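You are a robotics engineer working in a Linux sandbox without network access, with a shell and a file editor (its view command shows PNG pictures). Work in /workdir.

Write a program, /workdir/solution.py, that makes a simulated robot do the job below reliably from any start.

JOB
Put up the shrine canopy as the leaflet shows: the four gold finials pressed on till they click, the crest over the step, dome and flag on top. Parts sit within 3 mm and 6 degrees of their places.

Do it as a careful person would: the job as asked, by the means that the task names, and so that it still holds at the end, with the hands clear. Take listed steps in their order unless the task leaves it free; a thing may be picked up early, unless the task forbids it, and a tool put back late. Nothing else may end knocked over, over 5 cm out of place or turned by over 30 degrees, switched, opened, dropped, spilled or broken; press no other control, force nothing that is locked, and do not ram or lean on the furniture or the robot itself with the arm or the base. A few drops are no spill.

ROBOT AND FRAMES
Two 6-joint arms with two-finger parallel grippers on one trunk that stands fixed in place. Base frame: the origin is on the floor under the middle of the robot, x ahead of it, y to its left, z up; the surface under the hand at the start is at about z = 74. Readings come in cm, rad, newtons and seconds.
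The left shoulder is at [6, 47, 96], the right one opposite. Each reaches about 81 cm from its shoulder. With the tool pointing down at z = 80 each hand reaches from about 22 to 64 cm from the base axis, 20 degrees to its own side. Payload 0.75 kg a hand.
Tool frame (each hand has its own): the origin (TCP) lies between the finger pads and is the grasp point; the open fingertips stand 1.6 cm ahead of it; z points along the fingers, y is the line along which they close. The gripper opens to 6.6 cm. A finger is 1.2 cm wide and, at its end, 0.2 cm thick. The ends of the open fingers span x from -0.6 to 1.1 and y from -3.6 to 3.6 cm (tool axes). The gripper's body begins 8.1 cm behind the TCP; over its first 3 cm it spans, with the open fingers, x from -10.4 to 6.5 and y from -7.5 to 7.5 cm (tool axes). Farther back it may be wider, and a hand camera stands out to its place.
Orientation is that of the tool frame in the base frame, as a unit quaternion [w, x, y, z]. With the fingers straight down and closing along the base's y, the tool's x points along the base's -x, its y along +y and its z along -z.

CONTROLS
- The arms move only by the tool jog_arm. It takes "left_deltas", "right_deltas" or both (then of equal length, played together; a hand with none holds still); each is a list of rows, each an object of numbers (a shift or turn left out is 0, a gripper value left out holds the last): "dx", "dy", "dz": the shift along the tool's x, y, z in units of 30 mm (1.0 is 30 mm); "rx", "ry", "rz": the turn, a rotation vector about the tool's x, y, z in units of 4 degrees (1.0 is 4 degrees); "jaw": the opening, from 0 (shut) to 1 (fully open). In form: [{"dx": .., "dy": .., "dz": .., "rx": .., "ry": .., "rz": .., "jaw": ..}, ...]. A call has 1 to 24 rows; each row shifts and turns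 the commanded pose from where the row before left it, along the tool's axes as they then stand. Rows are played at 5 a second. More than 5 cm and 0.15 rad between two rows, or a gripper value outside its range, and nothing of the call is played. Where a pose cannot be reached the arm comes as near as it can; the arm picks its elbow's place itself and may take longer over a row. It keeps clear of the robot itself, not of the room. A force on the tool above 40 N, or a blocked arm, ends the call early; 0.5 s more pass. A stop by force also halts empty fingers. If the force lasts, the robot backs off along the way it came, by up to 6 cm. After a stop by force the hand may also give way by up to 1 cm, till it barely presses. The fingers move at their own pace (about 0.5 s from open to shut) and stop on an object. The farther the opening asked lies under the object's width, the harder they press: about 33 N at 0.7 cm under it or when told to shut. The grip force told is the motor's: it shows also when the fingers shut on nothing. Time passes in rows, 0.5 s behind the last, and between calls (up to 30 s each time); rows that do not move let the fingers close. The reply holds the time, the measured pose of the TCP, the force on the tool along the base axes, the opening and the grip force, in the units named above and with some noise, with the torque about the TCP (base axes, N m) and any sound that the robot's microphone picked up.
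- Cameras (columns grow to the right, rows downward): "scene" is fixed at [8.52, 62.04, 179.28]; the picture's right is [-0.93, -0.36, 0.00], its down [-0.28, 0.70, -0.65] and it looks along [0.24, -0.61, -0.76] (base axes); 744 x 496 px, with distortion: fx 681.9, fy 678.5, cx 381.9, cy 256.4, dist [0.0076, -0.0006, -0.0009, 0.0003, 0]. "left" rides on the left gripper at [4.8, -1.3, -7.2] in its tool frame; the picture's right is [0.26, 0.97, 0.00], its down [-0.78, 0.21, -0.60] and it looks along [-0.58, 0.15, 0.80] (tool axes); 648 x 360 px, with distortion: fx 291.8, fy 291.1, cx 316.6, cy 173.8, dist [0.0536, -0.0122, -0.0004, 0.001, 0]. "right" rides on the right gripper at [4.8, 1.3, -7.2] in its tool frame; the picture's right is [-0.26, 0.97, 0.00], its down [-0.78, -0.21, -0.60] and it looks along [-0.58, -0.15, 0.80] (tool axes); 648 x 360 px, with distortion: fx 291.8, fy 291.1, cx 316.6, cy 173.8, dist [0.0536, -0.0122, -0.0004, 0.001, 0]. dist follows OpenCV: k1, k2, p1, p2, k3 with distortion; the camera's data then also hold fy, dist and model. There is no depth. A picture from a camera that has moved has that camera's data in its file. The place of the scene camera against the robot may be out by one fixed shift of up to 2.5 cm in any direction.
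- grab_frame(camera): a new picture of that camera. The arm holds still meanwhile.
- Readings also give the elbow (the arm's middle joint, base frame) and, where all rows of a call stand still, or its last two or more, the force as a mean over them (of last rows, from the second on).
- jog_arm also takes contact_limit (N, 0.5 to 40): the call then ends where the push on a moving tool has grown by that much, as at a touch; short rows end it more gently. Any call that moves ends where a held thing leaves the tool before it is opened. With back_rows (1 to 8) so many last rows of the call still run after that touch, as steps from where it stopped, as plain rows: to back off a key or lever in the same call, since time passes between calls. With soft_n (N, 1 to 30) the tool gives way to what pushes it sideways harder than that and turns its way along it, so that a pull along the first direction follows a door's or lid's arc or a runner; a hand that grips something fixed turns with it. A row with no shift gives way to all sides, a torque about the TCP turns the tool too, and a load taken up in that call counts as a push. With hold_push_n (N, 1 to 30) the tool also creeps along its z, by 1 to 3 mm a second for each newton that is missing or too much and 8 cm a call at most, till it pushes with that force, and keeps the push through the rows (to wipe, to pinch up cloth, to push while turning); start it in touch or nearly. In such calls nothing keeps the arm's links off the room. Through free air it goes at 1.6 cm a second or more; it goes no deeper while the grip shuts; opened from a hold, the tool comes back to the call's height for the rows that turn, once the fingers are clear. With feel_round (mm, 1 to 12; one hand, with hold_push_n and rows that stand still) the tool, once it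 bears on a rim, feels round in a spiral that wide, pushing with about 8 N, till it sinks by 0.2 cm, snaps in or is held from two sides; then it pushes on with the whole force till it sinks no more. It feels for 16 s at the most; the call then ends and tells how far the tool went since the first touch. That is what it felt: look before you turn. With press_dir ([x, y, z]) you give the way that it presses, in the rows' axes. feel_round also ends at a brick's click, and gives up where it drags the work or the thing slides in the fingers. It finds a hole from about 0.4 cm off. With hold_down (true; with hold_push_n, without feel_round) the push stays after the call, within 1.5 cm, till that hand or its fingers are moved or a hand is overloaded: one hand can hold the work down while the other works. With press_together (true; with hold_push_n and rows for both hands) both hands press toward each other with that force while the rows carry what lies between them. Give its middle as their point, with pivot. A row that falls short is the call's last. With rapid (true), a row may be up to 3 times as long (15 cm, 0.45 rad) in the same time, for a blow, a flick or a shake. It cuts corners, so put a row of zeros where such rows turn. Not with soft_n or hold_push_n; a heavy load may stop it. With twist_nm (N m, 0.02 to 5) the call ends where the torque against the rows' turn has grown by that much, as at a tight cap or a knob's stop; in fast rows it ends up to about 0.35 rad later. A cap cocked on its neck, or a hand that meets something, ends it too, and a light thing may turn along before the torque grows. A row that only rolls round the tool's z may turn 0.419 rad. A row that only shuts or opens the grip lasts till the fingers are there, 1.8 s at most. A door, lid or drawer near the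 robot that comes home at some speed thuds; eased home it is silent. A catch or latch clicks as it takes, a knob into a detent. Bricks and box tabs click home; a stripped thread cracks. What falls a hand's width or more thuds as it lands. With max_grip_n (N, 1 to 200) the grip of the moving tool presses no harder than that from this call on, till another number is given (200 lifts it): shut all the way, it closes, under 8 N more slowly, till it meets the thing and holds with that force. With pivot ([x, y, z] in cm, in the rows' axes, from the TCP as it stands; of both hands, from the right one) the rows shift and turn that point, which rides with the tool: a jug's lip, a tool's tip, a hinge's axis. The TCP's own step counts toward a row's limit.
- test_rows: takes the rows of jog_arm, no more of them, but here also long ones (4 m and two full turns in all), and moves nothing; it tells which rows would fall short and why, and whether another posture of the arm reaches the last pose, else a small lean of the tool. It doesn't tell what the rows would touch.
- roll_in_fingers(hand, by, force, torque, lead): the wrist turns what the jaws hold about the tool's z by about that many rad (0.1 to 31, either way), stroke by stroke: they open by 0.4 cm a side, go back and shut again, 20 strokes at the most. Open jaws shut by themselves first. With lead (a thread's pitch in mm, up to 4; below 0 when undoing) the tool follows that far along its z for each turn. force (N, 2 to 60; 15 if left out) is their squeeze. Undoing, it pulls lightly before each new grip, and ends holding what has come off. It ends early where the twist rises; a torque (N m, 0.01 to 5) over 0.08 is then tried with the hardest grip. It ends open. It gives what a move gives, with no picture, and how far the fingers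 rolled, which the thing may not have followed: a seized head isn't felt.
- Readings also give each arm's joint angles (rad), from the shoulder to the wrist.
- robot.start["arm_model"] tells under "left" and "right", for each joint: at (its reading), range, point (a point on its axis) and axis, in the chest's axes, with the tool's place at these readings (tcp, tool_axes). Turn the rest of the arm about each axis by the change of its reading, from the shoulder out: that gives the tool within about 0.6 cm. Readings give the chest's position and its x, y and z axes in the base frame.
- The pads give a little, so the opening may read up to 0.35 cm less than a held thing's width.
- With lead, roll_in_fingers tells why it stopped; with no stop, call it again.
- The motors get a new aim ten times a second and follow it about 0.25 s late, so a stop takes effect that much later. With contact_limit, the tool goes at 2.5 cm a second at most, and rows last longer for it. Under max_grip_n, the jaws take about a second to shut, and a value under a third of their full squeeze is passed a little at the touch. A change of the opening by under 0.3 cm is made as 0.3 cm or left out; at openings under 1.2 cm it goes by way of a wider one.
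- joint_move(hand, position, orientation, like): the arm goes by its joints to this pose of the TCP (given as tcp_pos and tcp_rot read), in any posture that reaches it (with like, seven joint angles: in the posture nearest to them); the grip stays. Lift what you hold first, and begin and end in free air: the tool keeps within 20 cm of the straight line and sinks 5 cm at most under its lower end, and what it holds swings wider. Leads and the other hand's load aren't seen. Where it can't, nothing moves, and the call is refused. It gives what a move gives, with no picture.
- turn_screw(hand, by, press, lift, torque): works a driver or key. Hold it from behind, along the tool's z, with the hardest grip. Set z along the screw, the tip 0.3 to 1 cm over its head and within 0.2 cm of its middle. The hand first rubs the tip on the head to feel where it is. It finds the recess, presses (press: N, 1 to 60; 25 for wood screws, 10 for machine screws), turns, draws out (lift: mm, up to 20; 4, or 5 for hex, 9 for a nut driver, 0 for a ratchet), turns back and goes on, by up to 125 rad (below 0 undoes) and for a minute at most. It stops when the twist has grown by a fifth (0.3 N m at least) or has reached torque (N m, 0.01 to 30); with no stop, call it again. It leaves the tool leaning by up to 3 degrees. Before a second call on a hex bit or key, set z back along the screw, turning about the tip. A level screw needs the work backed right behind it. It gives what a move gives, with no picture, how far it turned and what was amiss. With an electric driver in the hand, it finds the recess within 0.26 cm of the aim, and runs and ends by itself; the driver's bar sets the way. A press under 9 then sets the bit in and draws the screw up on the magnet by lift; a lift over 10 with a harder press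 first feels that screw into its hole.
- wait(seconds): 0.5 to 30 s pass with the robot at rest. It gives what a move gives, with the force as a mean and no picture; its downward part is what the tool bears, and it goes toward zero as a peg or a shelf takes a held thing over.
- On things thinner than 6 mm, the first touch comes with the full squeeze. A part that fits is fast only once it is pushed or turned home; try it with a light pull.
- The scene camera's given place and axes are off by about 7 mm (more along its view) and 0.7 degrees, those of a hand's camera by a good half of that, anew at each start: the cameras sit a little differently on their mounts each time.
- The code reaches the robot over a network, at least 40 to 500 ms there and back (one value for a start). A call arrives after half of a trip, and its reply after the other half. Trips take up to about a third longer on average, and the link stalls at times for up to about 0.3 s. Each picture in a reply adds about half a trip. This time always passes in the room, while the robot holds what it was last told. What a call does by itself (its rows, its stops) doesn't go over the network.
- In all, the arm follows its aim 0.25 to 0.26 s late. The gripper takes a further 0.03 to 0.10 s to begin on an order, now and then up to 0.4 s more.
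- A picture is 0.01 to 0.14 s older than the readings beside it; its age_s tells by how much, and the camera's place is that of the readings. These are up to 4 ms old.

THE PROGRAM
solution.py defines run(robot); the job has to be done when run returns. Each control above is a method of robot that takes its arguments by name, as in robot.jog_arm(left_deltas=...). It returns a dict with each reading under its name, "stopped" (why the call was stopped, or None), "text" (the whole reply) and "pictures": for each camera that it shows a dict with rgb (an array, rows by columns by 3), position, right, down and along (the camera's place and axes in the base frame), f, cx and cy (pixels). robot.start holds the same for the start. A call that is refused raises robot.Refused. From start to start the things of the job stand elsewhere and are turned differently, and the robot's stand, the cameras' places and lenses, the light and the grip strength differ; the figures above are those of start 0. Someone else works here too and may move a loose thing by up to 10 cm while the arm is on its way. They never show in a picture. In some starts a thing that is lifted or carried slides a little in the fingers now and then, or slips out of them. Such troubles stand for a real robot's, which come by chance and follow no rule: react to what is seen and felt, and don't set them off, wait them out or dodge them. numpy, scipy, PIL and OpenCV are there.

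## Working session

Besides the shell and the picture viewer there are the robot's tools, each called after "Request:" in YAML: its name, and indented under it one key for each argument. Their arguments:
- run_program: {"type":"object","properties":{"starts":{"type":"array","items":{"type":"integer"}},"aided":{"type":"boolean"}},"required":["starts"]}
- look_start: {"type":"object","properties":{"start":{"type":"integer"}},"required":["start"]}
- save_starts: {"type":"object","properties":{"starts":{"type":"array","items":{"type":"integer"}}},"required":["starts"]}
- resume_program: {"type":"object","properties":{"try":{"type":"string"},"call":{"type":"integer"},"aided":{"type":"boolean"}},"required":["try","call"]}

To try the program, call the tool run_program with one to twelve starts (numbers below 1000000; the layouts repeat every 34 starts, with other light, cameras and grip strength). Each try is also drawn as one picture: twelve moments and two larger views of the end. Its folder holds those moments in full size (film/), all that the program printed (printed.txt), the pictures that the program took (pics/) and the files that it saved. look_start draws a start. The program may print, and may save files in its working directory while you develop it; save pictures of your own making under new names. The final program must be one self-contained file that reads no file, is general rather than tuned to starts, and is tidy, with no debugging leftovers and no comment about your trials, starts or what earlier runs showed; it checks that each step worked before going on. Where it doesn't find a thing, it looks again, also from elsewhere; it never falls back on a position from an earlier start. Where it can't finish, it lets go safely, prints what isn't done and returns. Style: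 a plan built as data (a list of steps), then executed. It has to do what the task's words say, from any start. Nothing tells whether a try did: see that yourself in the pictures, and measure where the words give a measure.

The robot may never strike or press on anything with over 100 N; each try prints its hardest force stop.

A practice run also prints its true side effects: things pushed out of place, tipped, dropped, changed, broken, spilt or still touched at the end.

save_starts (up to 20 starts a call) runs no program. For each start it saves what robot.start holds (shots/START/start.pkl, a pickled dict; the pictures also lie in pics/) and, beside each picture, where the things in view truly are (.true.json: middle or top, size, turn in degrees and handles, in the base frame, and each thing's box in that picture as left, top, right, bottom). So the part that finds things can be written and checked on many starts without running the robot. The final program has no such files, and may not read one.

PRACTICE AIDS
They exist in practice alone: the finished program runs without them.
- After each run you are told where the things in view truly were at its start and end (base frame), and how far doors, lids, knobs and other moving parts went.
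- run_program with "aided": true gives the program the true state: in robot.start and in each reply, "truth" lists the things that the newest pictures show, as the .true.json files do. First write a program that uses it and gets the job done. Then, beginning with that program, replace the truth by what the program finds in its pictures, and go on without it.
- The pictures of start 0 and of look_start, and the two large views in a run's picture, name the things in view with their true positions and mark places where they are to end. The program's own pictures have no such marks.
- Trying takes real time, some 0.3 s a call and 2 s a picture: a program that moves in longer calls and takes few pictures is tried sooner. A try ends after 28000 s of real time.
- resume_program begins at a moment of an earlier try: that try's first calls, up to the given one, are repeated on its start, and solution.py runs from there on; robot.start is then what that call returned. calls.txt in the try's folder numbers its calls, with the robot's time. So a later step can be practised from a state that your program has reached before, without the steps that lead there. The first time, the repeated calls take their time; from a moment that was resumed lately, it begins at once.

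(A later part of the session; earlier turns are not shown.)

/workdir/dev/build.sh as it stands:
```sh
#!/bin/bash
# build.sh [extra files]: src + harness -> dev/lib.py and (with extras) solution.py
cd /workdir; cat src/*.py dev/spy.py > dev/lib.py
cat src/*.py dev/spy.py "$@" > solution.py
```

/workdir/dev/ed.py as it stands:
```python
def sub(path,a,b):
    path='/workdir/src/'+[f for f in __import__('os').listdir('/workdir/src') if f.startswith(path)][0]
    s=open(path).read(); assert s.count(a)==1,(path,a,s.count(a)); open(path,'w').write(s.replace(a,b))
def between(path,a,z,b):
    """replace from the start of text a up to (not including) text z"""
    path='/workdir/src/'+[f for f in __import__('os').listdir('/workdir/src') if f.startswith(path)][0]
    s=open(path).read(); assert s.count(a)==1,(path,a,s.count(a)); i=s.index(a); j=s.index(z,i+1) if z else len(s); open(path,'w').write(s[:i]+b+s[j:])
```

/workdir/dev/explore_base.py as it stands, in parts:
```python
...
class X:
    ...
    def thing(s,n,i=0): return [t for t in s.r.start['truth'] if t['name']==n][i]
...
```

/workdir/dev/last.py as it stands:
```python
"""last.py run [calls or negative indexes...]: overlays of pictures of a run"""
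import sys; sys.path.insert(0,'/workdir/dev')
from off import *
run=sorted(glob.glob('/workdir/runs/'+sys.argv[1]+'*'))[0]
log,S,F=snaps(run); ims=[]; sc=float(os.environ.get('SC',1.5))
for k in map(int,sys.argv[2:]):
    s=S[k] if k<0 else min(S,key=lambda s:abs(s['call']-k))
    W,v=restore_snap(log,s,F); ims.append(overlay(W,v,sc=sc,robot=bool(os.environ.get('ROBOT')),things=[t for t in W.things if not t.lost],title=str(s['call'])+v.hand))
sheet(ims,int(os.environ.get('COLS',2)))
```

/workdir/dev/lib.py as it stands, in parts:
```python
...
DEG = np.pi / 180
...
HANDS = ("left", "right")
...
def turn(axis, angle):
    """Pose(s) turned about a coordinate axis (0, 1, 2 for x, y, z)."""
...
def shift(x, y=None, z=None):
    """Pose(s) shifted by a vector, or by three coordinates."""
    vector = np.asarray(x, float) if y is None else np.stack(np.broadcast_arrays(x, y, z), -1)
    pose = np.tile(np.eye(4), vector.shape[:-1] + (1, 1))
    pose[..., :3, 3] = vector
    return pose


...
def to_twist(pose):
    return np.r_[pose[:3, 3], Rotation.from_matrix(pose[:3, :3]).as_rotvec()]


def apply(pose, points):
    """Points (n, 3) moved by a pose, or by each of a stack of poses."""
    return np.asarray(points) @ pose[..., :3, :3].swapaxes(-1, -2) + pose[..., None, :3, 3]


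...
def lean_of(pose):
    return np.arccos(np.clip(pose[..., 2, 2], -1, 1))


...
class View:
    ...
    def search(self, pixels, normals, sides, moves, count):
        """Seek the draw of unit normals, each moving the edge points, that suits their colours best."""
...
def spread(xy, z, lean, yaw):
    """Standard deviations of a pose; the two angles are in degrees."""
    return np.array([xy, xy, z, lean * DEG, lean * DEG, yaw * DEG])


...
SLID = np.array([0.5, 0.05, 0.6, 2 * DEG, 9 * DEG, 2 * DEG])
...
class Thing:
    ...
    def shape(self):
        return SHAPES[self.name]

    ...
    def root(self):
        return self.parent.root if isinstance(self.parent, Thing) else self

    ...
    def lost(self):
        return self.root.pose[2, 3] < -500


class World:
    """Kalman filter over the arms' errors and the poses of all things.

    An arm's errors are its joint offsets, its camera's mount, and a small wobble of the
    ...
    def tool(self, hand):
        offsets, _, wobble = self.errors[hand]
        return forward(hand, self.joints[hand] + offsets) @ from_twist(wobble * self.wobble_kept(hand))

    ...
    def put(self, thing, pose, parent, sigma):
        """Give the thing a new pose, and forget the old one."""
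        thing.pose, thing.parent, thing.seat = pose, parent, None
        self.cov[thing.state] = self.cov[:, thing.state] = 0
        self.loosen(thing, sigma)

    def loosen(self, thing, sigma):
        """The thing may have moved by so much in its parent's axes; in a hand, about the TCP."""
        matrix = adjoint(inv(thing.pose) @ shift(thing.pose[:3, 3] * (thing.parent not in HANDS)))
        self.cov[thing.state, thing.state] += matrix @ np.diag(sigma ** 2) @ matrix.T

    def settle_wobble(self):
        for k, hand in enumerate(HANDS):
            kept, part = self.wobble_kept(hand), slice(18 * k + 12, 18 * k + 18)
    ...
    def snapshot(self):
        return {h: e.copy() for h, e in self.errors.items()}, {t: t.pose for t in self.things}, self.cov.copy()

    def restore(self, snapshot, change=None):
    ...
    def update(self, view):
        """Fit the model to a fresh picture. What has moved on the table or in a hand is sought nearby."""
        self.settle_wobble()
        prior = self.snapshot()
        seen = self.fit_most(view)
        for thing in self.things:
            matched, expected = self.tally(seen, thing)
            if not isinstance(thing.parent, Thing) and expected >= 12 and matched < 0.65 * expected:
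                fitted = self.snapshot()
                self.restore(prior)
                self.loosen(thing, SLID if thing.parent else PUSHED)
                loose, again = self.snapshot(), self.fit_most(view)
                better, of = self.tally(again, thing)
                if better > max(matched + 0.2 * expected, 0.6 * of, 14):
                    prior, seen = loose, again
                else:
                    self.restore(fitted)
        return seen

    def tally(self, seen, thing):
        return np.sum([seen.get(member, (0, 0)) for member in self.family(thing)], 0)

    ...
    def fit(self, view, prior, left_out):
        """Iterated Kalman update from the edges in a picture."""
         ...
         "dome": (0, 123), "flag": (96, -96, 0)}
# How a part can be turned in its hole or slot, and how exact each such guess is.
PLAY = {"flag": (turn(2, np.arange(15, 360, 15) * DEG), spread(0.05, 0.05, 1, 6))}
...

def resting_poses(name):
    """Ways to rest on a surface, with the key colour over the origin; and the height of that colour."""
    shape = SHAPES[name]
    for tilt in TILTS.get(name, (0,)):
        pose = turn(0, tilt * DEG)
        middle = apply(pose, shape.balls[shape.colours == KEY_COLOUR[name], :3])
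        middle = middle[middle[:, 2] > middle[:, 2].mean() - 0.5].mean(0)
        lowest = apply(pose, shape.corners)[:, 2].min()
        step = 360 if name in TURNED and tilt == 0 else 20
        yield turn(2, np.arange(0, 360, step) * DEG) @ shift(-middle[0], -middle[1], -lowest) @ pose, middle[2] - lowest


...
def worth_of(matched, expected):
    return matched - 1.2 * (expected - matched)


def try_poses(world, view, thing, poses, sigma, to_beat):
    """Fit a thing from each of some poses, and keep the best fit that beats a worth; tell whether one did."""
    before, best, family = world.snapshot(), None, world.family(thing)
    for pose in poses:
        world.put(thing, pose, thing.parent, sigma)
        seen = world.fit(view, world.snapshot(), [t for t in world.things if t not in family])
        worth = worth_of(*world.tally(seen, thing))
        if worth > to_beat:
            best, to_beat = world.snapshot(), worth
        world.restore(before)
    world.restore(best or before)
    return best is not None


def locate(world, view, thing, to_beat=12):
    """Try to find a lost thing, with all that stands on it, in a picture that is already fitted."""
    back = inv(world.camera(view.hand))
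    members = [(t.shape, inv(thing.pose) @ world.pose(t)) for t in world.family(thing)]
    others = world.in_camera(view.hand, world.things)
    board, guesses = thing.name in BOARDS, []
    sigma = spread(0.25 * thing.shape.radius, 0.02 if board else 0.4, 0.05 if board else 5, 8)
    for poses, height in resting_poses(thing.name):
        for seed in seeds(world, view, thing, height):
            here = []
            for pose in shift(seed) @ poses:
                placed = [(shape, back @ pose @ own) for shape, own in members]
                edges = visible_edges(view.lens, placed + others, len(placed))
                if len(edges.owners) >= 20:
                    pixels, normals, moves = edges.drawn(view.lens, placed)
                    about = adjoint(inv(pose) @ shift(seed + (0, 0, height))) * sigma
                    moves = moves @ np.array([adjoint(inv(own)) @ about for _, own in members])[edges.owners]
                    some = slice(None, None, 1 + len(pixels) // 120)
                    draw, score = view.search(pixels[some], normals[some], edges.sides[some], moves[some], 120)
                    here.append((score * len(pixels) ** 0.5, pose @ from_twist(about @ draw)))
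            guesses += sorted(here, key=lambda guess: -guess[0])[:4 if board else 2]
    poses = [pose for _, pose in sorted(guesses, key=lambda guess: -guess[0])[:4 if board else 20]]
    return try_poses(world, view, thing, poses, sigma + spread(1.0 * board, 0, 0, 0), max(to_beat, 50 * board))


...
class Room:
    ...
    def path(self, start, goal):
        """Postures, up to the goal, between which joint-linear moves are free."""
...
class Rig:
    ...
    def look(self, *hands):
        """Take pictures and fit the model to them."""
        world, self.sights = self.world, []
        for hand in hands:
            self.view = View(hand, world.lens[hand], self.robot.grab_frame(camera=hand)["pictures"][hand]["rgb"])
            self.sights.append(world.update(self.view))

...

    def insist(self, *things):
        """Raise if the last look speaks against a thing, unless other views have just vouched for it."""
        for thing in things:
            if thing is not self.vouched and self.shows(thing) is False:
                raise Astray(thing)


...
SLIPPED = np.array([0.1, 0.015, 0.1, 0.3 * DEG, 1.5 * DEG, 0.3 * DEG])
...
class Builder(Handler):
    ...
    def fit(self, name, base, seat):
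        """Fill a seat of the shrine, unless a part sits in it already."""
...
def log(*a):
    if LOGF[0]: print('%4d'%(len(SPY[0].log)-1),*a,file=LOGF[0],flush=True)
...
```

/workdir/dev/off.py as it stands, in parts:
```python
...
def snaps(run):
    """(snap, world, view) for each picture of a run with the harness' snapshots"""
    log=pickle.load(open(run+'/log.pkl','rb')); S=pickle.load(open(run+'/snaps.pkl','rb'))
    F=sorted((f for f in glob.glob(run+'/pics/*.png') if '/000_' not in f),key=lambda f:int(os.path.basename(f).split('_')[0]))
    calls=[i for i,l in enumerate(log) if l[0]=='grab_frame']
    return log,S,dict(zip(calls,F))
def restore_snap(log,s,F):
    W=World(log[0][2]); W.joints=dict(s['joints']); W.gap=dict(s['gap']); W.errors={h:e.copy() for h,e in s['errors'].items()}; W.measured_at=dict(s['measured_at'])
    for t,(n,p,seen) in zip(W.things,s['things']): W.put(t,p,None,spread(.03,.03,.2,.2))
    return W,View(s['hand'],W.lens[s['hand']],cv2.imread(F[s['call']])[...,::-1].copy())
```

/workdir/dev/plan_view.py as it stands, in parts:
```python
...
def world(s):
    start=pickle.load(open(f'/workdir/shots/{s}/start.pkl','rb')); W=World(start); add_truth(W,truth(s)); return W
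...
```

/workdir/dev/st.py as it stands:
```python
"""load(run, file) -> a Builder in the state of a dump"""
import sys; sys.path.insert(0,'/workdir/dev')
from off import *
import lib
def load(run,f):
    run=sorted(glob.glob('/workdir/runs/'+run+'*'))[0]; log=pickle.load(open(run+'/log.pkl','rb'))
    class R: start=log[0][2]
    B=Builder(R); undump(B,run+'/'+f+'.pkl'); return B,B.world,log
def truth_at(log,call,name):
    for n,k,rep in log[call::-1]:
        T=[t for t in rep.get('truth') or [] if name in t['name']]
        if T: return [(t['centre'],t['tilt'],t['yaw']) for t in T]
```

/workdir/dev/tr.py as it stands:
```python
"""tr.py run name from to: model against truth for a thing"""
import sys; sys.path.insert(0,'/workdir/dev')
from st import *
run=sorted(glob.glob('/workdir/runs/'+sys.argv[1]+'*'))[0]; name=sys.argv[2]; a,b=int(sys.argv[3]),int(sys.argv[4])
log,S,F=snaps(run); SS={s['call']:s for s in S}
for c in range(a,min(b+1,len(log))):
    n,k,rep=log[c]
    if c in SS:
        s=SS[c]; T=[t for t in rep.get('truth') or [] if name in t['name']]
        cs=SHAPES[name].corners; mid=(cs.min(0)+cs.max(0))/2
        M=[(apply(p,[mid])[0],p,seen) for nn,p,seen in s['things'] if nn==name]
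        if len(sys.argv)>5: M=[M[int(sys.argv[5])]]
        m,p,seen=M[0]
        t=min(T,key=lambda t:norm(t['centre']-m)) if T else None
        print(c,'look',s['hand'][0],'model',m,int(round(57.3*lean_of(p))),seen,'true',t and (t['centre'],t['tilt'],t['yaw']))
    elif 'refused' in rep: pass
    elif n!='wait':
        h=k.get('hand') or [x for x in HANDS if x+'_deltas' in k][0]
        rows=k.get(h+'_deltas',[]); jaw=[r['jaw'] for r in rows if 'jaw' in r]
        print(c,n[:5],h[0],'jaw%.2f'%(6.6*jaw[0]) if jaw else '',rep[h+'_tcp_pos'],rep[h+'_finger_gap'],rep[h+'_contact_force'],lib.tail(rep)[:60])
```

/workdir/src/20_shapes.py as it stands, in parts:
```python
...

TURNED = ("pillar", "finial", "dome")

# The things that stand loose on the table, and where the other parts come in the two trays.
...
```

```bash
cd /workdir && cat > tmp/s1.py <<'E'
import re,glob,collections,numpy as np,sys
D=collections.defaultdict(list)
for f in sorted(glob.glob('runs/029_*/log.txt')+glob.glob('runs/030_*/log.txt')):
    step=''
    for l in open(f):
        m=re.search(r'== (.*?) t ',l)
        if m: step=m.group(1).split()[-1]
        if ' tip ' in l or ' seated ' in l:
            r=[tuple(map(int,x)) for x in re.findall(r'(\d+)/(\d+)',l)]
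            kind='tip' if ' tip ' in l else 'seated'
            D[step,kind,'own'].append(r[0]+(f[5:-8],l.split()[0])); D[step,kind,'other'].append(r[1]+(f[5:-8],l.split()[0]))
            if kind=='tip': D[step,'base','own'].append(r[2]+(f[5:-8],l.split()[0])); D[step,'base','other'].append(r[3]+(f[5:-8],l.split()[0]))
for k in sorted(D):
    a=np.array([x[:2] for x in D[k]],float); ok=a[:,1]>=20; r=a[ok,0]/a[ok,1]
    if k[0] in('way','reach','back','home') or not ok.any(): continue
    print('%-22s n %4d few %3d'%(' '.join(k),len(a),(~ok).sum()),'q',np.quantile(r,[.01,.05,.25,.5]).round(2),'<.3: %d <.45: %d'%((r<.3).sum(),(r<.45).sum()),collections.Counter(x[2] for x in D[k] if x[1]>=20 and x[0]<.3*x[1]).most_common(4))
E
python3 tmp/s1.py
```

```text
Traceback (most recent call last):
  File "/workdir/tmp/s1.py", line 11, in <module>
    D[step,kind,'own'].append(r[0]+(f[5:-8],l.split()[0])); D[step,kind,'other'].append(r[1]+(f[5:-8],l.split()[0]))
                              ~^^^
IndexError: list index out of range
```

```bash
cd /workdir && sed -i "s/            kind='tip' if/            if len(r)<2: continue\n            kind='tip' if/" tmp/s1.py && python3 tmp/s1.py
```

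```text
crest base other       n  174 few   0 q [0.34 0.49 0.71 0.77] <.3: 0 <.45: 8 []
crest base own         n  174 few   0 q [0.28 0.44 0.48 0.52] <.3: 2 <.45: 11 [('029_start13', 1), ('030_start23', 1)]
crest seated other     n   16 few   1 q [0.47 0.61 0.76 0.95] <.3: 0 <.45: 1 []
crest seated own       n   16 few   0 q [0.81 0.82 0.88 0.94] <.3: 0 <.45: 0 []
crest tip other        n  174 few  37 q [0.4  0.5  0.77 0.88] <.3: 0 <.45: 5 []
crest tip own          n  174 few  57 q [0.6  0.67 0.85 0.91] <.3: 0 <.45: 0 []
dome base other        n   66 few   0 q [0.69 0.72 0.76 0.8 ] <.3: 0 <.45: 0 []
dome base own          n   66 few   0 q [0.82 0.84 0.91 0.94] <.3: 0 <.45: 0 []
dome seated other      n   16 few   0 q [0.55 0.58 0.66 0.75] <.3: 0 <.45: 0 []
dome seated own        n   16 few   0 q [0.75 0.78 0.83 0.85] <.3: 0 <.45: 0 []
dome tip other         n   66 few   0 q [0.43 0.49 0.61 0.73] <.3: 0 <.45: 1 []
dome tip own           n   66 few   0 q [0.56 0.58 0.69 0.75] <.3: 0 <.45: 0 []
finial base other      n  349 few   0 q [0.62 0.71 0.82 0.86] <.3: 0 <.45: 0 []
finial base own        n  349 few  66 q [0.5  0.58 0.71 0.78] <.3: 0 <.45: 1 []
finial seated other    n   64 few   0 q [0.73 0.8  0.86 0.91] <.3: 0 <.45: 0 []
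finial seated own      n   64 few   0 q [0.7  0.78 0.91 0.94] <.3: 0 <.45: 0 []
finial tip other       n  349 few  81 q [0.57 0.69 0.8  0.86] <.3: 0 <.45: 1 []
finial tip own         n  349 few   0 q [0.67 0.71 0.78 0.82] <.3: 0 <.45: 0 []
flag base other        n  151 few   0 q [0.6  0.7  0.8  0.88] <.3: 0 <.45: 0 []
flag base own          n  151 few 100 q [0.38 0.64 0.77 0.85] <.3: 1 <.45: 1 [('029_start11', 1)]
flag seated other      n   22 few   0 q [0.55 0.57 0.69 0.77] <.3: 0 <.45: 0 []
flag seated own        n   22 few   0 q [0.49 0.61 0.83 0.89] <.3: 0 <.45: 0 []
flag tip other         n  151 few   2 q [0.4  0.51 0.66 0.76] <.3: 1 <.45: 3 [('030_start23', 1)]
flag tip own           n  151 few   0 q [0.43 0.68 0.82 0.88] <.3: 0 <.45: 2 []
pillar base other      n  294 few   0 q [0.57 0.68 0.75 0.8 ] <.3: 0 <.45: 0 []
pillar base own        n  294 few  73 q [0.35 0.48 0.7  0.82] <.3: 2 <.45: 9 [('029_start13', 2)]
pillar seated other    n   68 few   0 q [0.58 0.71 0.82 0.86] <.3: 0 <.45: 0 []
pillar seated own      n   68 few   0 q [0.68 0.7  0.79 0.85] <.3: 0 <.45: 0 []
pillar tip other       n  294 few   1 q [0.63 0.71 0.83 0.88] <.3: 0 <.45: 0 []
pillar tip own         n  294 few   0 q [0.65 0.69 0.78 0.82] <.3: 0 <.45: 0 []
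railing base other     n  294 few   0 q [0.47 0.56 0.69 0.77] <.3: 0 <.45: 3 []
railing base own       n  294 few   1 q [0.43 0.6  0.79 0.88] <.3: 1 <.45: 4 [('030_start16', 1)]
railing seated other   n   34 few   0 q [0.42 0.5  0.64 0.76] <.3: 0 <.45: 1 []
railing seated own     n   34 few   0 q [0.63 0.66 0.81 0.89] <.3: 0 <.45: 0 []
railing tip other      n  294 few   5 q [0.17 0.46 0.66 0.73] <.3: 9 <.45: 14 [('030_start2', 6), ('030_start17', 1), ('030_start19', 1), ('030_start8', 1)]
railing tip own        n  294 few 187 q [0.24 0.31 0.64 0.72] <.3: 5 <.45: 11 [('029_start11', 1), ('029_start14', 1), ('030_start15', 1), ('030_start16', 1)]
roof base other        n   97 few   2 q [0.41 0.48 0.76 0.85] <.3: 1 <.45: 4 [('030_start24', 1)]
roof base own          n   97 few  86 q [0.5  0.58 0.72 0.8 ] <.3: 0 <.45: 0 []
roof seated other      n   17 few   0 q [0.83 0.84 0.85 0.86] <.3: 0 <.45: 0 []
roof seated own        n   17 few   0 q [0.74 0.75 0.81 0.84] <.3: 0 <.45: 0 []
roof tip other         n   97 few   0 q [0.82 0.84 0.89 0.92] <.3: 0 <.45: 0 []
roof tip own           n   97 few   0 q [0.62 0.65 0.69 0.72] <.3: 0 <.45: 0 []
screen base other      n  300 few   0 q [0.52 0.55 0.63 0.78] <.3: 0 <.45: 0 []
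screen base own        n  300 few  89 q [0.69 0.75 0.85 0.92] <.3: 0 <.45: 0 []
screen seated other    n   17 few   0 q [0.62 0.71 0.8  0.88] <.3: 0 <.45: 0 []
screen seated own      n   17 few   0 q [0.52 0.55 0.67 0.8 ] <.3: 0 <.45: 0 []
screen tip other       n  300 few   0 q [0.57 0.72 0.85 0.92] <.3: 2 <.45: 2 [('029_start14', 2)]
screen tip own         n  300 few  94 q [0.17 0.24 0.37 0.54] <.3: 26 <.45: 76 [('030_start32', 15), ('030_start16', 3), ('029_start12', 1), ('029_start13', 1)]
```

```bash
cd /workdir && python3 - <<'E'
import sys; sys.path.insert(0,'dev')
from ed import *
between('45','# How a part can be turned in its hole or slot','def resting_poses','''# Other poses that a thing can have in its place and that look much alike, and how exact each such guess is.
PLAY = {"flag": (turn(2, np.arange(24, 340, 12) * DEG), spread(0.05, 0.05, 3, 5)),
        "plinth": (turn(2, np.array([180 * DEG])), spread(0.3, 0.02, 0.05, 2))}
PLAY["screen"] = PLAY["railing"] = PLAY["crest"] = (np.concatenate([
    shift(0, 0, -0.7) @ turn(0, np.arange(-12, 13, 3) * DEG) @ shift(0, 0, 0.7),
    shift(0, [-0.6, 0, 0.6], 1.3), shift(0, 0, 0.6) @ turn(1, np.array([-12, -6, 6, 12]) * DEG)]), spread(0.25, 0.3, 2, 1.5))
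IN_GRIP = np.array([shift(x, 0, z) @ turn(1, swing * DEG)
                    for x, z, swing in product((-1.2, 0, 1.2), (-1.2, 0, 1.2), range(-30, 31, 15))])


''')
between('45','def try_poses','def locate','''def try_poses(world, view, thing, poses, sigma, to_beat):
    """Fit a thing from each of some poses, and keep the best fit that beats a worth; returns what that matched."""
    before, best, family = world.snapshot(), (None, {}), world.family(thing)
    for pose in poses:
        world.put(thing, pose, thing.parent, sigma)
        seen = world.fit(view, world.snapshot(), [t for t in world.things if t not in family])
        worth = worth_of(*world.tally(seen, thing))
        if worth > to_beat:
            best, to_beat = (world.snapshot(), seen), worth
        world.restore(before)
    world.restore(best[0] or before)
    return best[1]


def follow_in_grip(world, view, part, matched, expected):
    """Seek a held part that a picture doesn't bear out in other poses between the fingers; returns what matched."""
    edge_on = part.name in PLATES and part.parent == view.hand
    if edge_on or expected < 25 or matched > 0.55 * expected:
        return {}
    poses = np.concatenate([IN_GRIP @ part.pose] + [part.pose @ PLAY["flag"][0]] * (part.name == "flag"))
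    return try_poses(world, view, part, poses, SLID, max(12, worth_of(matched, expected) + 0.3 * expected))


''')
sub('20','''TURNED = ("pillar", "finial", "dome")
''','''TURNED, PLATES = ("pillar", "finial", "dome"), ("screen", "railing", "crest")
''')
sub('40','''        self.cov[thing.state, thing.state] += matrix @ np.diag(sigma ** 2) @ matrix.T
''','''        self.cov[thing.state, thing.state] += matrix @ np.diag(sigma ** 2) @ matrix.T
        if thing.name == "flag" and thing.parent in HANDS:
            self.cov[thing.index + 5, thing.index + 5] += sigma[4] ** 2
''')
sub('40','in a hand, about the TCP."""','in a hand, about the TCP, where the flag also rolls."""')
between('60','            self.sights.append(world.update(self.view))','    def insist','''            seen = world.update(self.view)
            for part in filter(None, map(self.held, HANDS)):
                again = follow_in_grip(world, self.view, part, *world.tally(seen, part))
                if again: log('   followed', part.name, world.tally(seen, part), world.tally(again, part))
                seen.update(again)
            self.sights.append(seen)

    def shows(self, thing, enough=0.45):
        """Whether the fullest view of the last look bears out the thing's pose; None if it doesn't tell."""
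        matched, expected = max((self.world.tally(seen, thing) for seen in self.sights), key=lambda tally: tally[1])
        if expected < 14 or 0.3 <= matched / expected <= enough:
            return None
        return bool(matched > enough * expected)

''')
E
bash dev/build.sh; cat > tmp/f3.py <<'E'
import sys; sys.path.insert(0,'/workdir/dev')
from st import *
run=sorted(glob.glob('/workdir/runs/'+sys.argv[1]+'*'))[0]; name=sys.argv[2]; ix=int(sys.argv[3]); hand=sys.argv[4]
log,S,F=snaps(run)
for s in S:
    if int(sys.argv[5])<=s['call']<=int(sys.argv[6]):
        W,v=restore_snap(log,s,F); t=[t for t in W.things if t.name==name][ix]
        for k in(0,18): W.cov[k:k+12,k:k+12]*=1e-3; W.cov[k+12:k+18,k+12:k+18]*=.2
        W.put(t,inv(W.tool(hand))@t.pose,hand,SLIPPED); old=t.pose
        seen=W.update(v); t0=time.time(); r=follow_in_grip(W,v,t,*W.tally(seen,t))
        cs=t.shape.corners; m=apply(W.pose(t),[(cs.min(0)+cs.max(0))/2])[0]
        T=[x for x in log[s['call']][2].get('truth') or [] if name in x['name']]; T=min(T,key=lambda x:norm(x['centre']-m)) if T else None
        print(s['call'],s['hand'],W.tally(seen,t),r.get(t),'%.1fs'%(time.time()-t0),to_twist(t.pose@inv(old))*(1,1,1,57,57,57),m,'%.0f'%(57*lean_of(W.pose(t))),T and (T['centre'],T['tilt']))
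E
grep -n "railing" runs/030_start2/log.txt | cut -c1-120; awk '/== left railing/{f=1} /== back right/{f=0} f' runs/030_start2/log.txt | grep -v close | cut -c1-200
```

```text
65: 229 == right railing t 368.0 cpu 111
66: 229 railing left 74 cost 5.4 45.0 [-3.01  0.    2.81]
67: 238 !! TROUBLE the railing is not where it was | fit bring fetch take pick reach_for insist
69: 249    confirm railing [True, True]
70: 249 railing left 73 cost 5.5 45.0 [-3.01  0.    2.81]
85: 300 == left railing t 460.9 cpu 124
86: 300 railing left 67 cost 2.1 16.0 [ 3.3  -0.    4.31]
 300 == left railing t 460.9 cpu 124
 300 railing left 67 cost 2.1 16.0 [ 3.3  -0.    4.31]
 321    tip [-0.56 -0.34  1.29] rot [-7.35  5.94  0.3 ] [5.2, -8.9, -3.1] 32/45 14/85 153/208 117/140 [([42.1, 7.9, 83.9], 12)]
 324    tip [-0.39  0.09  1.26] rot [0.14 8.19 0.11] [7.2, -12.8, -3.4] 38/44 14/85 200/246 112/133 [([41.8, 8.3, 83.9], 13)]
 329    tip [-0.32 -0.02 -0.55] rot [ 0.13  8.32 -0.12] [0.7, -2.9, 4.6] 25/33 11/69 166/208 82/113 [([41.7, 8.3, 81.9], 12)]
 332    tip [-0.06 -0.28 -0.81] rot [-0.2   8.63  0.17] [3.1, -4.9, 3.2] 25/28 11/66 128/168 81/100 [([41.4, 8.6, 81.6], 12)]
 335    tip [ 0.07 -0.35 -0.94] rot [-0.29  8.95  0.23] [3.3, -4.8, 1.6] 23/27 13/65 115/165 99/116 [([41.3, 8.6, 81.5], 12)]
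 338    tip [ 0.35 -0.1  -0.68] rot [-0.28 -0.23  0.19] [-9.2, 11.1, -0.1] 25/28 17/72 110/170 84/106 [([42.0, 8.3, 81.4], 4)]
 341    tip [-0.3   0.18 -1.54] rot [0.18 2.51 0.54] [3.1, -3.8, 2.8] 25/27 30/86 125/184 75/98 [([42.4, 8.1, 80.5], 4)]
 344    tip [ 0.09 -0.17 -1.8 ] rot [-0.32  0.18  0.46] [-10.0, 11.7, 0.2] 25/27 25/50 74/123 79/103 [([42.3, 8.4, 80.2], 3)]
 349    seated [ 0.1  -0.16 -0.07  1.42  0.98  0.63] 17/21 29/73 [([42.3, 8.3, 79.4], 0)]
```

```bash
cd /workdir && OMP_NUM_THREADS=1 python3 tmp/f3.py 030_start2 railing 1 left 305 345; OMP_NUM_THREADS=1 python3 tmp/f3.py 030_start23 flag 0 right 1042 1070;  OMP_NUM_THREADS=1 python3 tmp/f3.py 030_start23 flag 0 right 1550 1563
```

```text
307 left [19 19] None 0.0s [-0.    0.    0.   -0.11  0.33 -0.01] [46.11 21.19 77.2 ] 0 ([45.9, 21.4, 77.2], 0)
309 left [21 21] None 0.0s [ 0.01  0.    0.02 -0.09  0.47 -0.02] [46.1  21.2  77.19] 0 ([45.9, 21.4, 77.2], 0)
313 left [14 30] None 0.0s [-0.    0.    0.01 -0.23 -0.3  -0.03] [46.54 21.02 80.68] 6 ([46.0, 21.4, 81.7], 0)
317 left [32 45] None 0.0s [-0.01 -0.01  0.03  0.08  0.55 -0.03] [42.91  7.53 80.98] 9 ([42.1, 7.9, 83.8], 12)
320 left [31 43] None 0.0s [-0.01 -0.    0.01  0.04  0.31 -0.02] [42.83  7.53 80.99] 10 ([42.1, 7.9, 83.8], 12)
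321 right [14 83] (52, 69) 5.9s [-0.03 -0.   -3.02 -0.64  8.42  2.53] [42.11  7.1  84.36] 16 ([42.1, 7.9, 83.9], 12)
323 left [39 45] None 0.0s [-0.02 -0.   -0.01  0.04  0.25 -0.03] [42.52  7.45 81.11] 8 ([41.8, 8.3, 83.9], 13)
324 right [16 85] (49, 66) 5.5s [ 0.29 -0.01 -2.93 -0.44  5.75  1.49] [41.89  7.55 84.3 ] 14 ([41.8, 8.3, 83.9], 13)
328 left [23 31] None 0.0s [ 0.   -0.   -0.01 -0.    0.43  0.02] [42.46  7.55 79.31] 9 ([41.7, 8.3, 82.0], 12)
329 right [10 70] (50, 66) 5.3s [ 0.15 -0.04 -2.77 -0.19  6.08  2.12] [41.78  7.66 82.33] 14 ([41.7, 8.3, 81.9], 12)
331 left [26 29] None 0.0s [ 0.   -0.   -0.   -0.01  0.22  0.  ] [42.17  7.81 79.04] 9 ([41.4, 8.5, 81.6], 12)
332 right [ 8 67] (49, 70) 5.0s [ 0.05 -0.   -2.79 -0.06  6.18  2.2 ] [41.41  7.89 82.06] 15 ([41.4, 8.6, 81.6], 12)
334 left [25 29] None 0.0s [-0.02 -0.   -0.04  0.11 -0.29  0.05] [41.95  7.89 78.92] 9 ([41.3, 8.6, 81.5], 12)
335 right [15 65] (46, 69) 5.0s [ 0.29  0.   -2.74 -0.11  4.36  1.38] [41.37  7.98 81.86] 13 ([41.3, 8.6, 81.5], 12)
337 left [26 29] None 0.0s [-0.   -0.   -0.01  0.04  0.1   0.01] [42.19  7.65 78.71] 0 ([42.0, 8.3, 81.4], 4)
338 right [17 68] (59, 71) 5.1s [ 0.62 -0.02 -2.74 -0.41  2.76 -0.14] [42.19  7.77 81.7 ] 2 ([42.0, 8.3, 81.4], 4)
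340 left [23 32] None 0.0s [ 0.01  0.   -0.04  0.32  0.57  0.04] [42.75  7.43 78.01] 1 ([42.4, 8.1, 80.5], 4)
341 right [27 86] (56, 76) 4.7s [ 0.74 -0.02 -2.8  -0.58  0.22  0.26] [42.54  7.52 80.9 ] 3 ([42.4, 8.1, 80.5], 4)
343 left [24 26] None 0.0s [-0.   -0.    0.    0.    0.15  0.03] [42.46  7.72 77.68] 0 ([42.3, 8.4, 80.2], 3)
344 right [28 50] None 0.0s [-0.01  0.    0.04  0.02  0.49 -0.03] [42.5   7.69 77.59] 1 ([42.3, 8.4, 80.2], 3)
1042 right [63 78] None 0.0s [-0.02 -0.05 -0.06 -2.93  2.92 -1.83] [ 34.76 -82.07  78.93] 91 ([35.6, -81.9, 78.7], 94)
1047 right [68 74] None 0.0s [ -0.07  -0.41  -0.07 -28.43   7.73 -12.87] [41.34 15.58 96.38] 56 ([41.0, 15.7, 96.5], 57)
1050 left [22 53] (66, 74) 6.5s [ -0.12  -0.65   0.03 -27.41   4.17 -13.29] [41.07 15.86 96.26] 56 ([40.9, 15.7, 96.3], 57)
1055 left [15 45] (44, 56) 9.9s [  0.29  -0.61  -0.18 -26.77   3.9  -12.75] [41.17 15.49 96.25] 56 ([40.9, 15.7, 96.0], 58)
1067 left [24 26] None 0.0s [ 0.03 -0.03 -0.01 -1.53  3.43 -0.67] [ 24.85 -48.6  106.6 ] 108 ([25.6, -48.6, 105.9], 108)
1070 left [25 28] None 0.0s [ 0.   -0.   -0.02 -0.04 -0.68  0.04] [ 24.92 -48.59 106.63] 107 ([25.5, -48.6, 105.9], 108)
1557 right [17 59] (56, 62) 9.2s [ 0.2   0.44 -0.39 11.97  3.5  -1.53] [ 36.18 -25.86 104.25] 4 ([36.5, -26.3, 104.6], 4)
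1562 right [22 61] (54, 58) 10.3s [ 0.25  0.43 -0.48 11.41  1.82 -1.6 ] [ 36.07 -26.   104.36] 2 ([36.4, -26.3, 104.6], 4)
1563 left [47 63] None 0.0s [ 0.47  0.49 -0.97 13.03  5.28 -0.97] [ 36.13 -26.51 104.66] 6 ([36.4, -26.3, 104.6], 4)
```

```bash
cd /workdir && python3 - <<'E'
import sys; sys.path.insert(0,'dev')
from ed import *
sub('40','''        return self.root.pose[2, 3] < -500
''','''        return self.root.pose[2, 3] < -500

    def edge_on(self, hand):
        """Whether it is a plate in this hand, whose camera then cannot tell if it slides."""
        return self.name in PLATES and self.parent == hand
''')
sub('40','''            if not isinstance(thing.parent, Thing) and expected >= 12 and matched < 0.65 * expected:
''','''            if thing.root is thing and not thing.edge_on(view.hand) and expected >= 12 and matched < 0.65 * expected:
''')
sub('45','''    edge_on = part.name in PLATES and part.parent == view.hand
    if edge_on or expected''','''    if part.edge_on(view.hand) or expected''')
E
bash dev/build.sh; for s in 2 8 23; do echo "#$s"; awk '/== back screen/{f=1} / tip /{f=0} f' runs/030_start$s/log.txt | cut -c1-160; done; python3 dev/tr.py 030_start8 screen 175 200 | cut -c1-150
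```

```text
#2
 128 == back screen t 235.2 cpu 96
 128 screen left 3 cost 4.3 30.0 [0.  0.  8.3]
 136       close 5.0 0 [-0.02 -0.06  0.08] [-20.6, 3.1, -0.3]
 136       close 2.0 0 [-0.02 -0.05  3.08] [-20.6, 3.1, -0.3]
 137       close 2.0 1 [-0.07 -1.14  2.48] [-3.7, 7.5, 16.0]
 137 !! TROUBLE the screen is not where it was | fit bring fetch take pick reach_for
 143    confirm parts tray [True, True]
 150    confirm screen [None, True, True]
 158       close 5.0 0 [-0.05 -0.11  0.04] [2.6, 0.9, 3.9]
 158       close 2.0 0 [-0.05 -0.1   3.04] [2.6, 0.9, 3.9]
 159       close 2.0 1 [-0.03 -0.03 -0.09] [1.0, 0.2, 3.1]
 160       close 0 0 [-0.04 -0.04  1.91] [1.0, 0.2, 3.1]
 161       close 0 1 [-0.04 -0.18 -0.11] [-10.1, 1.5, 3.5]
 162       close 0 2 [-0.03  0.02 -0.12] [-13.4, -1.0, 3.4]
 166    drawn [ 0.14  0.97 -0.02 -0.2  -0.01  1.74] [ 0.13  0.31 -0.48  0.31  0.21  1.31] 0.49 178/223 299/351
 169    drawn [ 0.06  0.94 -0.02 -0.27  0.02  2.47] [ 0.09  0.3  -0.47 -0.33  0.46  1.54] 0.49 191/234 301/346
 172    drawn [ 0.03  0.86 -0.01 -0.31  0.02  2.7 ] [ 0.05  0.27 -0.39 -0.63  0.29  1.84] 0.51 182/222 280/329
 177 screen left 19 cost 4.7 45.0 [-3.4  0.   7.6]
 185       close 5.0 0 [-0.   -0.15 -0.07] [-15.5, 0.0, 1.0]
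 185       close 2.0 0 [ 0.01 -0.13  2.93] [-15.5, 0.0, 1.0]
 186       close 2.0 1 [ 0.1   0.01 -0.16] [-4.1, 1.2, 3.7]
 187       close 0 0 [0.08 0.01 1.84] [-4.1, 1.2, 3.7]
 188       close 0 1 [-0.26  0.07  0.29] [27.5, -1.5, -3.7]
 189       close 0 2 [ 0.12 -0.02 -0.08] [28.4, 0.0, -4.4]
#8
 175 == back screen t 284.0 cpu 95
 175 screen left 27 cost 6.9 45.0 [-5.25  0.    7.95]
 182       close 5.0 0 [-0.16  0.19 -0.04] [-20.2, 1.2, 0.8]
 182       close 2.0 0 [-0.16  0.2   2.96] [-20.2, 1.2, 0.8]
 183       close 2.0 1 [-0.08  0.17  0.55] [-15.6, 4.6, 6.7]
 184       close 2.0 2 [-0.06  0.4   0.49] [8.3, 2.6, 9.5]
 186       close 0 0 [-0.07  0.47  2.45] [19.0, 3.7, 12.3]
 187       close 0 1 [0.05 1.34 2.26] [-15.8, 9.7, 10.4]
 187 !! TROUBLE the screen is not where it was | fit bring fetch take pick reach_for
 193    confirm parts tray [True, True]
 205    confirm screen [None, None, True, True]
 214       close 5.0 0 [ 0.04 -0.04  0.05] [1.7, 0.6, 4.5]
 214       close 2.0 0 [ 0.04 -0.04  3.05] [1.7, 0.6, 4.5]
 215       close 2.0 1 [ 0.   -0.14  0.  ] [-0.6, 1.2, 3.8]
 216       close 2.0 2 [ 0.12 -0.16 -0.19] [-7.1, 2.5, 3.7]
 218       close 0 0 [ 0.05 -0.08  1.91] [-12.0, 2.5, 2.3]
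 219       close 0 1 [-0.05 -0.08 -0.03] [-10.2, 1.8, 4.3]
 223    drawn [ 0.31  0.72 -0.   -0.05 -0.    1.37] [-0.01  0.26 -0.38 -0.04  0.5   0.84] 0.49 164/204 189/228
 226    drawn [ 0.35  0.85 -0.02 -0.04 -0.01  1.99] [ 0.    0.26 -0.39 -0.08  0.42  0.92] 0.49 158/203 183/218
 229    drawn [ 0.25  0.74 -0.03 -0.02 -0.08  2.03] [-0.03  0.25 -0.35 -0.38  0.5   0.9 ] 0.49 160/214 199/237
 234 screen left 26 cost 7.1 45.0 [-5.25  0.    7.95]
 242       close 5.0 0 [ 0.16 -0.17  0.07] [-23.8, 2.0, 0.3]
 242       close 2.0 0 [ 0.15 -0.16  3.07] [-23.8, 2.0, 0.3]
 243       close 2.0 1 [ 0.06 -0.05  0.11] [26.1, -2.7, -3.1]
 244       close 0 0 [ 0.08 -0.09  2.11] [26.1, -2.7, -3.1]
 245       close 0 1 [-0.22  0.19 -0.14] [-14.4, 3.1, 3.1]
 246       close 0 2 [-0.02 -0.18 -0.15] [-24.7, 3.8, 2.5]
#23
 205 == back screen t 342.6 cpu 105
 205 screen right 59 cost 7.3 45.0 [ 5.25 -0.    7.95]
 210       close 5.0 0 [-0.02  0.07 -0.08] [-16.6, -10.1, 1.6]
 210       close 2.0 0 [-0.02  0.06  2.92] [-16.6, -10.1, 1.6]
 211       close 2.0 1 [ 0.16 -0.52  0.43] [9.6, 1.8, 7.3]
 212       close 2.0 2 [ 0.17 -0.66  0.37] [18.3, 4.5, 7.5]
 214       close 0 0 [ 0.13 -0.46  2.38] [18.2, 2.2, 8.5]
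 215       close 0 1 [-0.09 -1.58  1.85] [-17.6, -16.8, 8.6]
 215 !! TROUBLE the screen is not where it was | fit bring fetch take pick reach_for
 225    confirm parts tray [True, True]
 232    confirm screen [None, True, True]
 232 flag right 213 cost 0.9 90.0 [0.   1.15 0.65]
 239       close 5.0 0 [-0.46  0.6  -0.08] [-11.1, -4.3, 2.5]
 240       close 5.0 1 [-0.12  0.04 -0.05] [-14.8, -4.2, 1.3]
 240       close 2.0 0 [-0.13  0.04  2.95] [-14.8, -4.2, 1.3]
 241       close 2.0 1 [-0.15  0.   -0.25] [-6.6, -2.0, 2.9]
 242       close 2.0 2 [-0.06  0.03 -0.25] [-13.4, -4.2, 0.8]
 243       close 0 0 [-0.07  0.02  1.68] [-13.4, -4.2, 0.8]
 244       close 0 1 [-0.01  0.13 -0.04] [1.4, -0.1, 4.5]
 245       close 0 2 [-0.02  0.02 -0.08] [-0.5, -0.8, 2.8]
 248    spots 1104 204 [0.41 0.41 0.42 0.43 0.45]
 248    spot costs [11.92 12.19 12.5  14.28 14.64 14.77 14.84 15.08 15.55 16.31]
 261    confirm flag [True, True]
 261 flag right 226 cost 0.3 90.0 [-0.3   1.11  0.65]
 265       close 5.0 0 [ 0.11  0.08 -0.15] [-2.5, 1.6, 4.2]
 265       close 2.0 0 [0.15 0.07 2.85] [-2.5, 1.6, 4.2]
 266       close 2.0 1 [-0.1   0.01 -0.03] [-8.3, 6.5, 2.3]
 267       close 0 0 [-0.06  0.04  1.98] [-8.3, 6.5, 2.3]
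 268       close 0 1 [-0.15 -0.04 -0.06] [-7.6, 5.9, 4.4]
 269       close 0 2 [ 0.11 -0.04 -0.  ] [-8.6, 7.6, 3.3]
 272    spots 1111 195 [0.91 0.92 0.93 0.96 0.97]
 272    spot costs [12.5  15.04 15.16 15.3  15.55 15.66 15.99 16.3  16.81 17.58]
 284    confirm flag [True, True]
 294       close 5.0 0 [0.29 0.16 0.18] [-9.0, -7.2, 2.5]
 295       close 5.0 1 [ 0.15  0.1  -0.14] [-10.7, -7.3, 1.1]
 295       close 2.0 0 [0.15 0.09 2.86] [-10.7, -7.3, 1.1]
 296       close 2.0 1 [ 0.12  0.07 -0.01] [-9.1, -7.6, 3.9]
 297       close 2.0 2 [-0.03 -0.01 -0.03] [-10.0, -8.0, 4.2]
 298       close 0 0 [-0.    0.01  1.98] [-10.0, -8.0, 4.2]
 299       close 0 1 [ 0.17  0.09 -0.02] [-9.8, -8.4, 4.2]
 300       close 0 2 [-0.14 -0.12 -0.04] [-10.8, -8.3, 3.1]
 305    drawn [ 0.65  1.2   0.01 -0.17  0.1  -3.16] [ 0.12 -0.13 -0.16  0.77 -0.24 -2.45] 0.5 171/240 440/537
 308    drawn [ 0.7   1.33  0.02 -0.19  0.11 -3.82] [ 0.11 -0.19 -0.16  0.97 -0.08 -2.26] 0.5 175/223 432/531
 311    drawn [ 0.65  1.27  0.03 -0.23  0.09 -3.95] [ 0.12 -0.15 -0.19  1.1   0.2  -2.85] 0.5 182/234 435/525
 324       close 5.0 0 [ 0.07 -0.05 -0.14] [2.2, -1.8, 3.8]
 324       close 2.0 0 [ 0.08 -0.05  2.86] [2.2, -1.8, 3.8]
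 325       close 2.0 1 [ 0.06 -0.02 -0.09] [-5.8, 5.5, 4.1]
 326       close 0 0 [ 0.03 -0.01  1.87] [-5.8, 5.5, 4.1]
 327       close 0 1 [ 0.11 -0.07 -0.04] [-9.9, 7.5, 3.3]
 328       close 0 2 [-0.07  0.02 -0.04] [-9.6, 7.6, 2.6]
 332    drawn [ 0.29  0.56  0.01 -0.17 -0.06  0.31] [ 0.01  0.3  -0.38  0.36  0.26  0.42] 0.5 147/224 250/326
 337 screen left 28 cost 8.8 60.0 [-5.33  0.    7.85]
 345       close 5.0 0 [ 0.17  0.06 -0.12] [-17.9, 6.7, 3.7]
 345       close 2.0 0 [0.17 0.08 2.88] [-17.9, 6.7, 3.7]
 346       close 2.0 1 [-0.15  0.01 -0.02] [-19.3, 7.6, 4.1]
 347       close 2.0 2 [-0.11 -0.02 -0.01] [-18.2, 7.3, 3.4]
 348       close 0 0 [-0.09  0.03  1.98] [-18.2, 7.3, 3.4]
 349       close 0 1 [-0.2  -0.03 -0.08] [-20.4, 8.9, 4.0]
 350       close 0 2 [-0.18 -0.05 -0.09] [-15.6, 7.7, 3.5]
 366       close 5.0 0 [ 0.21  0.   -0.07] [-11.3, -7.4, -7.0]
 366       close 2.0 0 [0.21 0.01 2.93] [-11.3, -7.4, -7.0]
 367       close 2.0 1 [-0.03 -0.03  0.06] [1.1, 0.7, 5.7]
 368       close 0 0 [ 0.02 -0.01  2.04] [1.1, 0.7, 5.7]
 369       close 0 1 [-0.03  0.03 -0.02] [2.5, 1.1, 5.5]
175 look l model [62.93 16.95 80.55] 1 (16, 16) true ([62.7, 17.7, 80.7], 0, -96.0)
176 joint r  [26.81, -46.02, 108.11] 2.21 [9.2, 1.0, 5.0] 
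178 jog_a l jaw2.10 [53.74, 1.71, 95.53] 2.12 [-2.9, 3.0, -0.9] 
179 joint l  [64.4, 16.86, 111.54] 2.12 [-0.5, -0.9, -7.0] 
180 joint l  [62.99, 26.54, 88.03] 2.12 [-21.6, 1.8, 0.8] 
182 look l model [62.87 17.   80.54] 1 (27, 45) true ([62.7, 17.7, 80.7], 0, -96.0)
183 jog_a l  [63.02, 24.9, 86.3] 2.12 [-15.6, 4.6, 6.7] 
184 jog_a l  [63.27, 24.85, 86.25] 2.12 [8.3, 2.6, 9.5] 
185 jog_a l  [63.22, 24.85, 86.2] 2.14 [19.0, 3.7, 12.3] 
186 look l model [62.86 17.01 80.54] 1 (12, 44) true ([63.0, 17.5, 80.7], 3, -96.0)
187 jog_a l  [64.1, 24.71, 86.12] 2.14 [-15.8, 9.7, 10.4] 
188 jog_a l  [63.78, 28.25, 89.27] 2.12 [13.4, -1.2, -4.6] 
189 joint l  [57.04, 30.3, 105.2] 2.12 [19.3, -1.7, 2.4] 
190 joint l  [47.07, 15.03, 87.86] 2.12 [2.6, -1.0, 4.3] 
192 look l model [62.85 17.01 80.54] 1 (0, 24) true ([63.6, 17.4, 80.7], 9, -96.0)
193 look l model [62.85 17.   80.54] 1 (0, 24) true ([63.6, 17.4, 80.7], 9, -96.0)
194 joint l  [58.12, 23.79, 100.88] 2.12 [16.1, -4.5, 1.3] 
196 look l model [62.85 17.   80.54] 1 (8, 36) true ([63.6, 17.4, 80.7], 9, -96.0)
197 joint l  [50.45, 15.27, 97.84] 2.12 [13.5, -9.4, 2.1] 
199 look l model [63.78 16.81 80.55] 10 (61, 80) true ([63.6, 17.4, 80.7], 9, -96.0)
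200 joint l  [61.76, 18.0, 92.86] 2.12 [-16.7, 7.2, -2.2] 
```

```bash
cd /workdir && for a in "2 136" "8 182" "23 210" "8 242"; do set -- $a; ROBOT=1 SC=1.3 python3 dev/last.py 030_start$1 $2; cp tmp/m1.png tmp/a_$1_$2.png; done; python3 - <<'E'
import cv2,numpy as np
I=[cv2.imread('/workdir/tmp/a_%s.png'%n)[:,:842] for n in('2_136','8_182','23_210','8_242')]
cv2.imwrite('/workdir/tmp/m1.png',np.vstack([np.hstack(I[:2]),np.hstack(I[2:])]))
E
```

```text
(no output)
```

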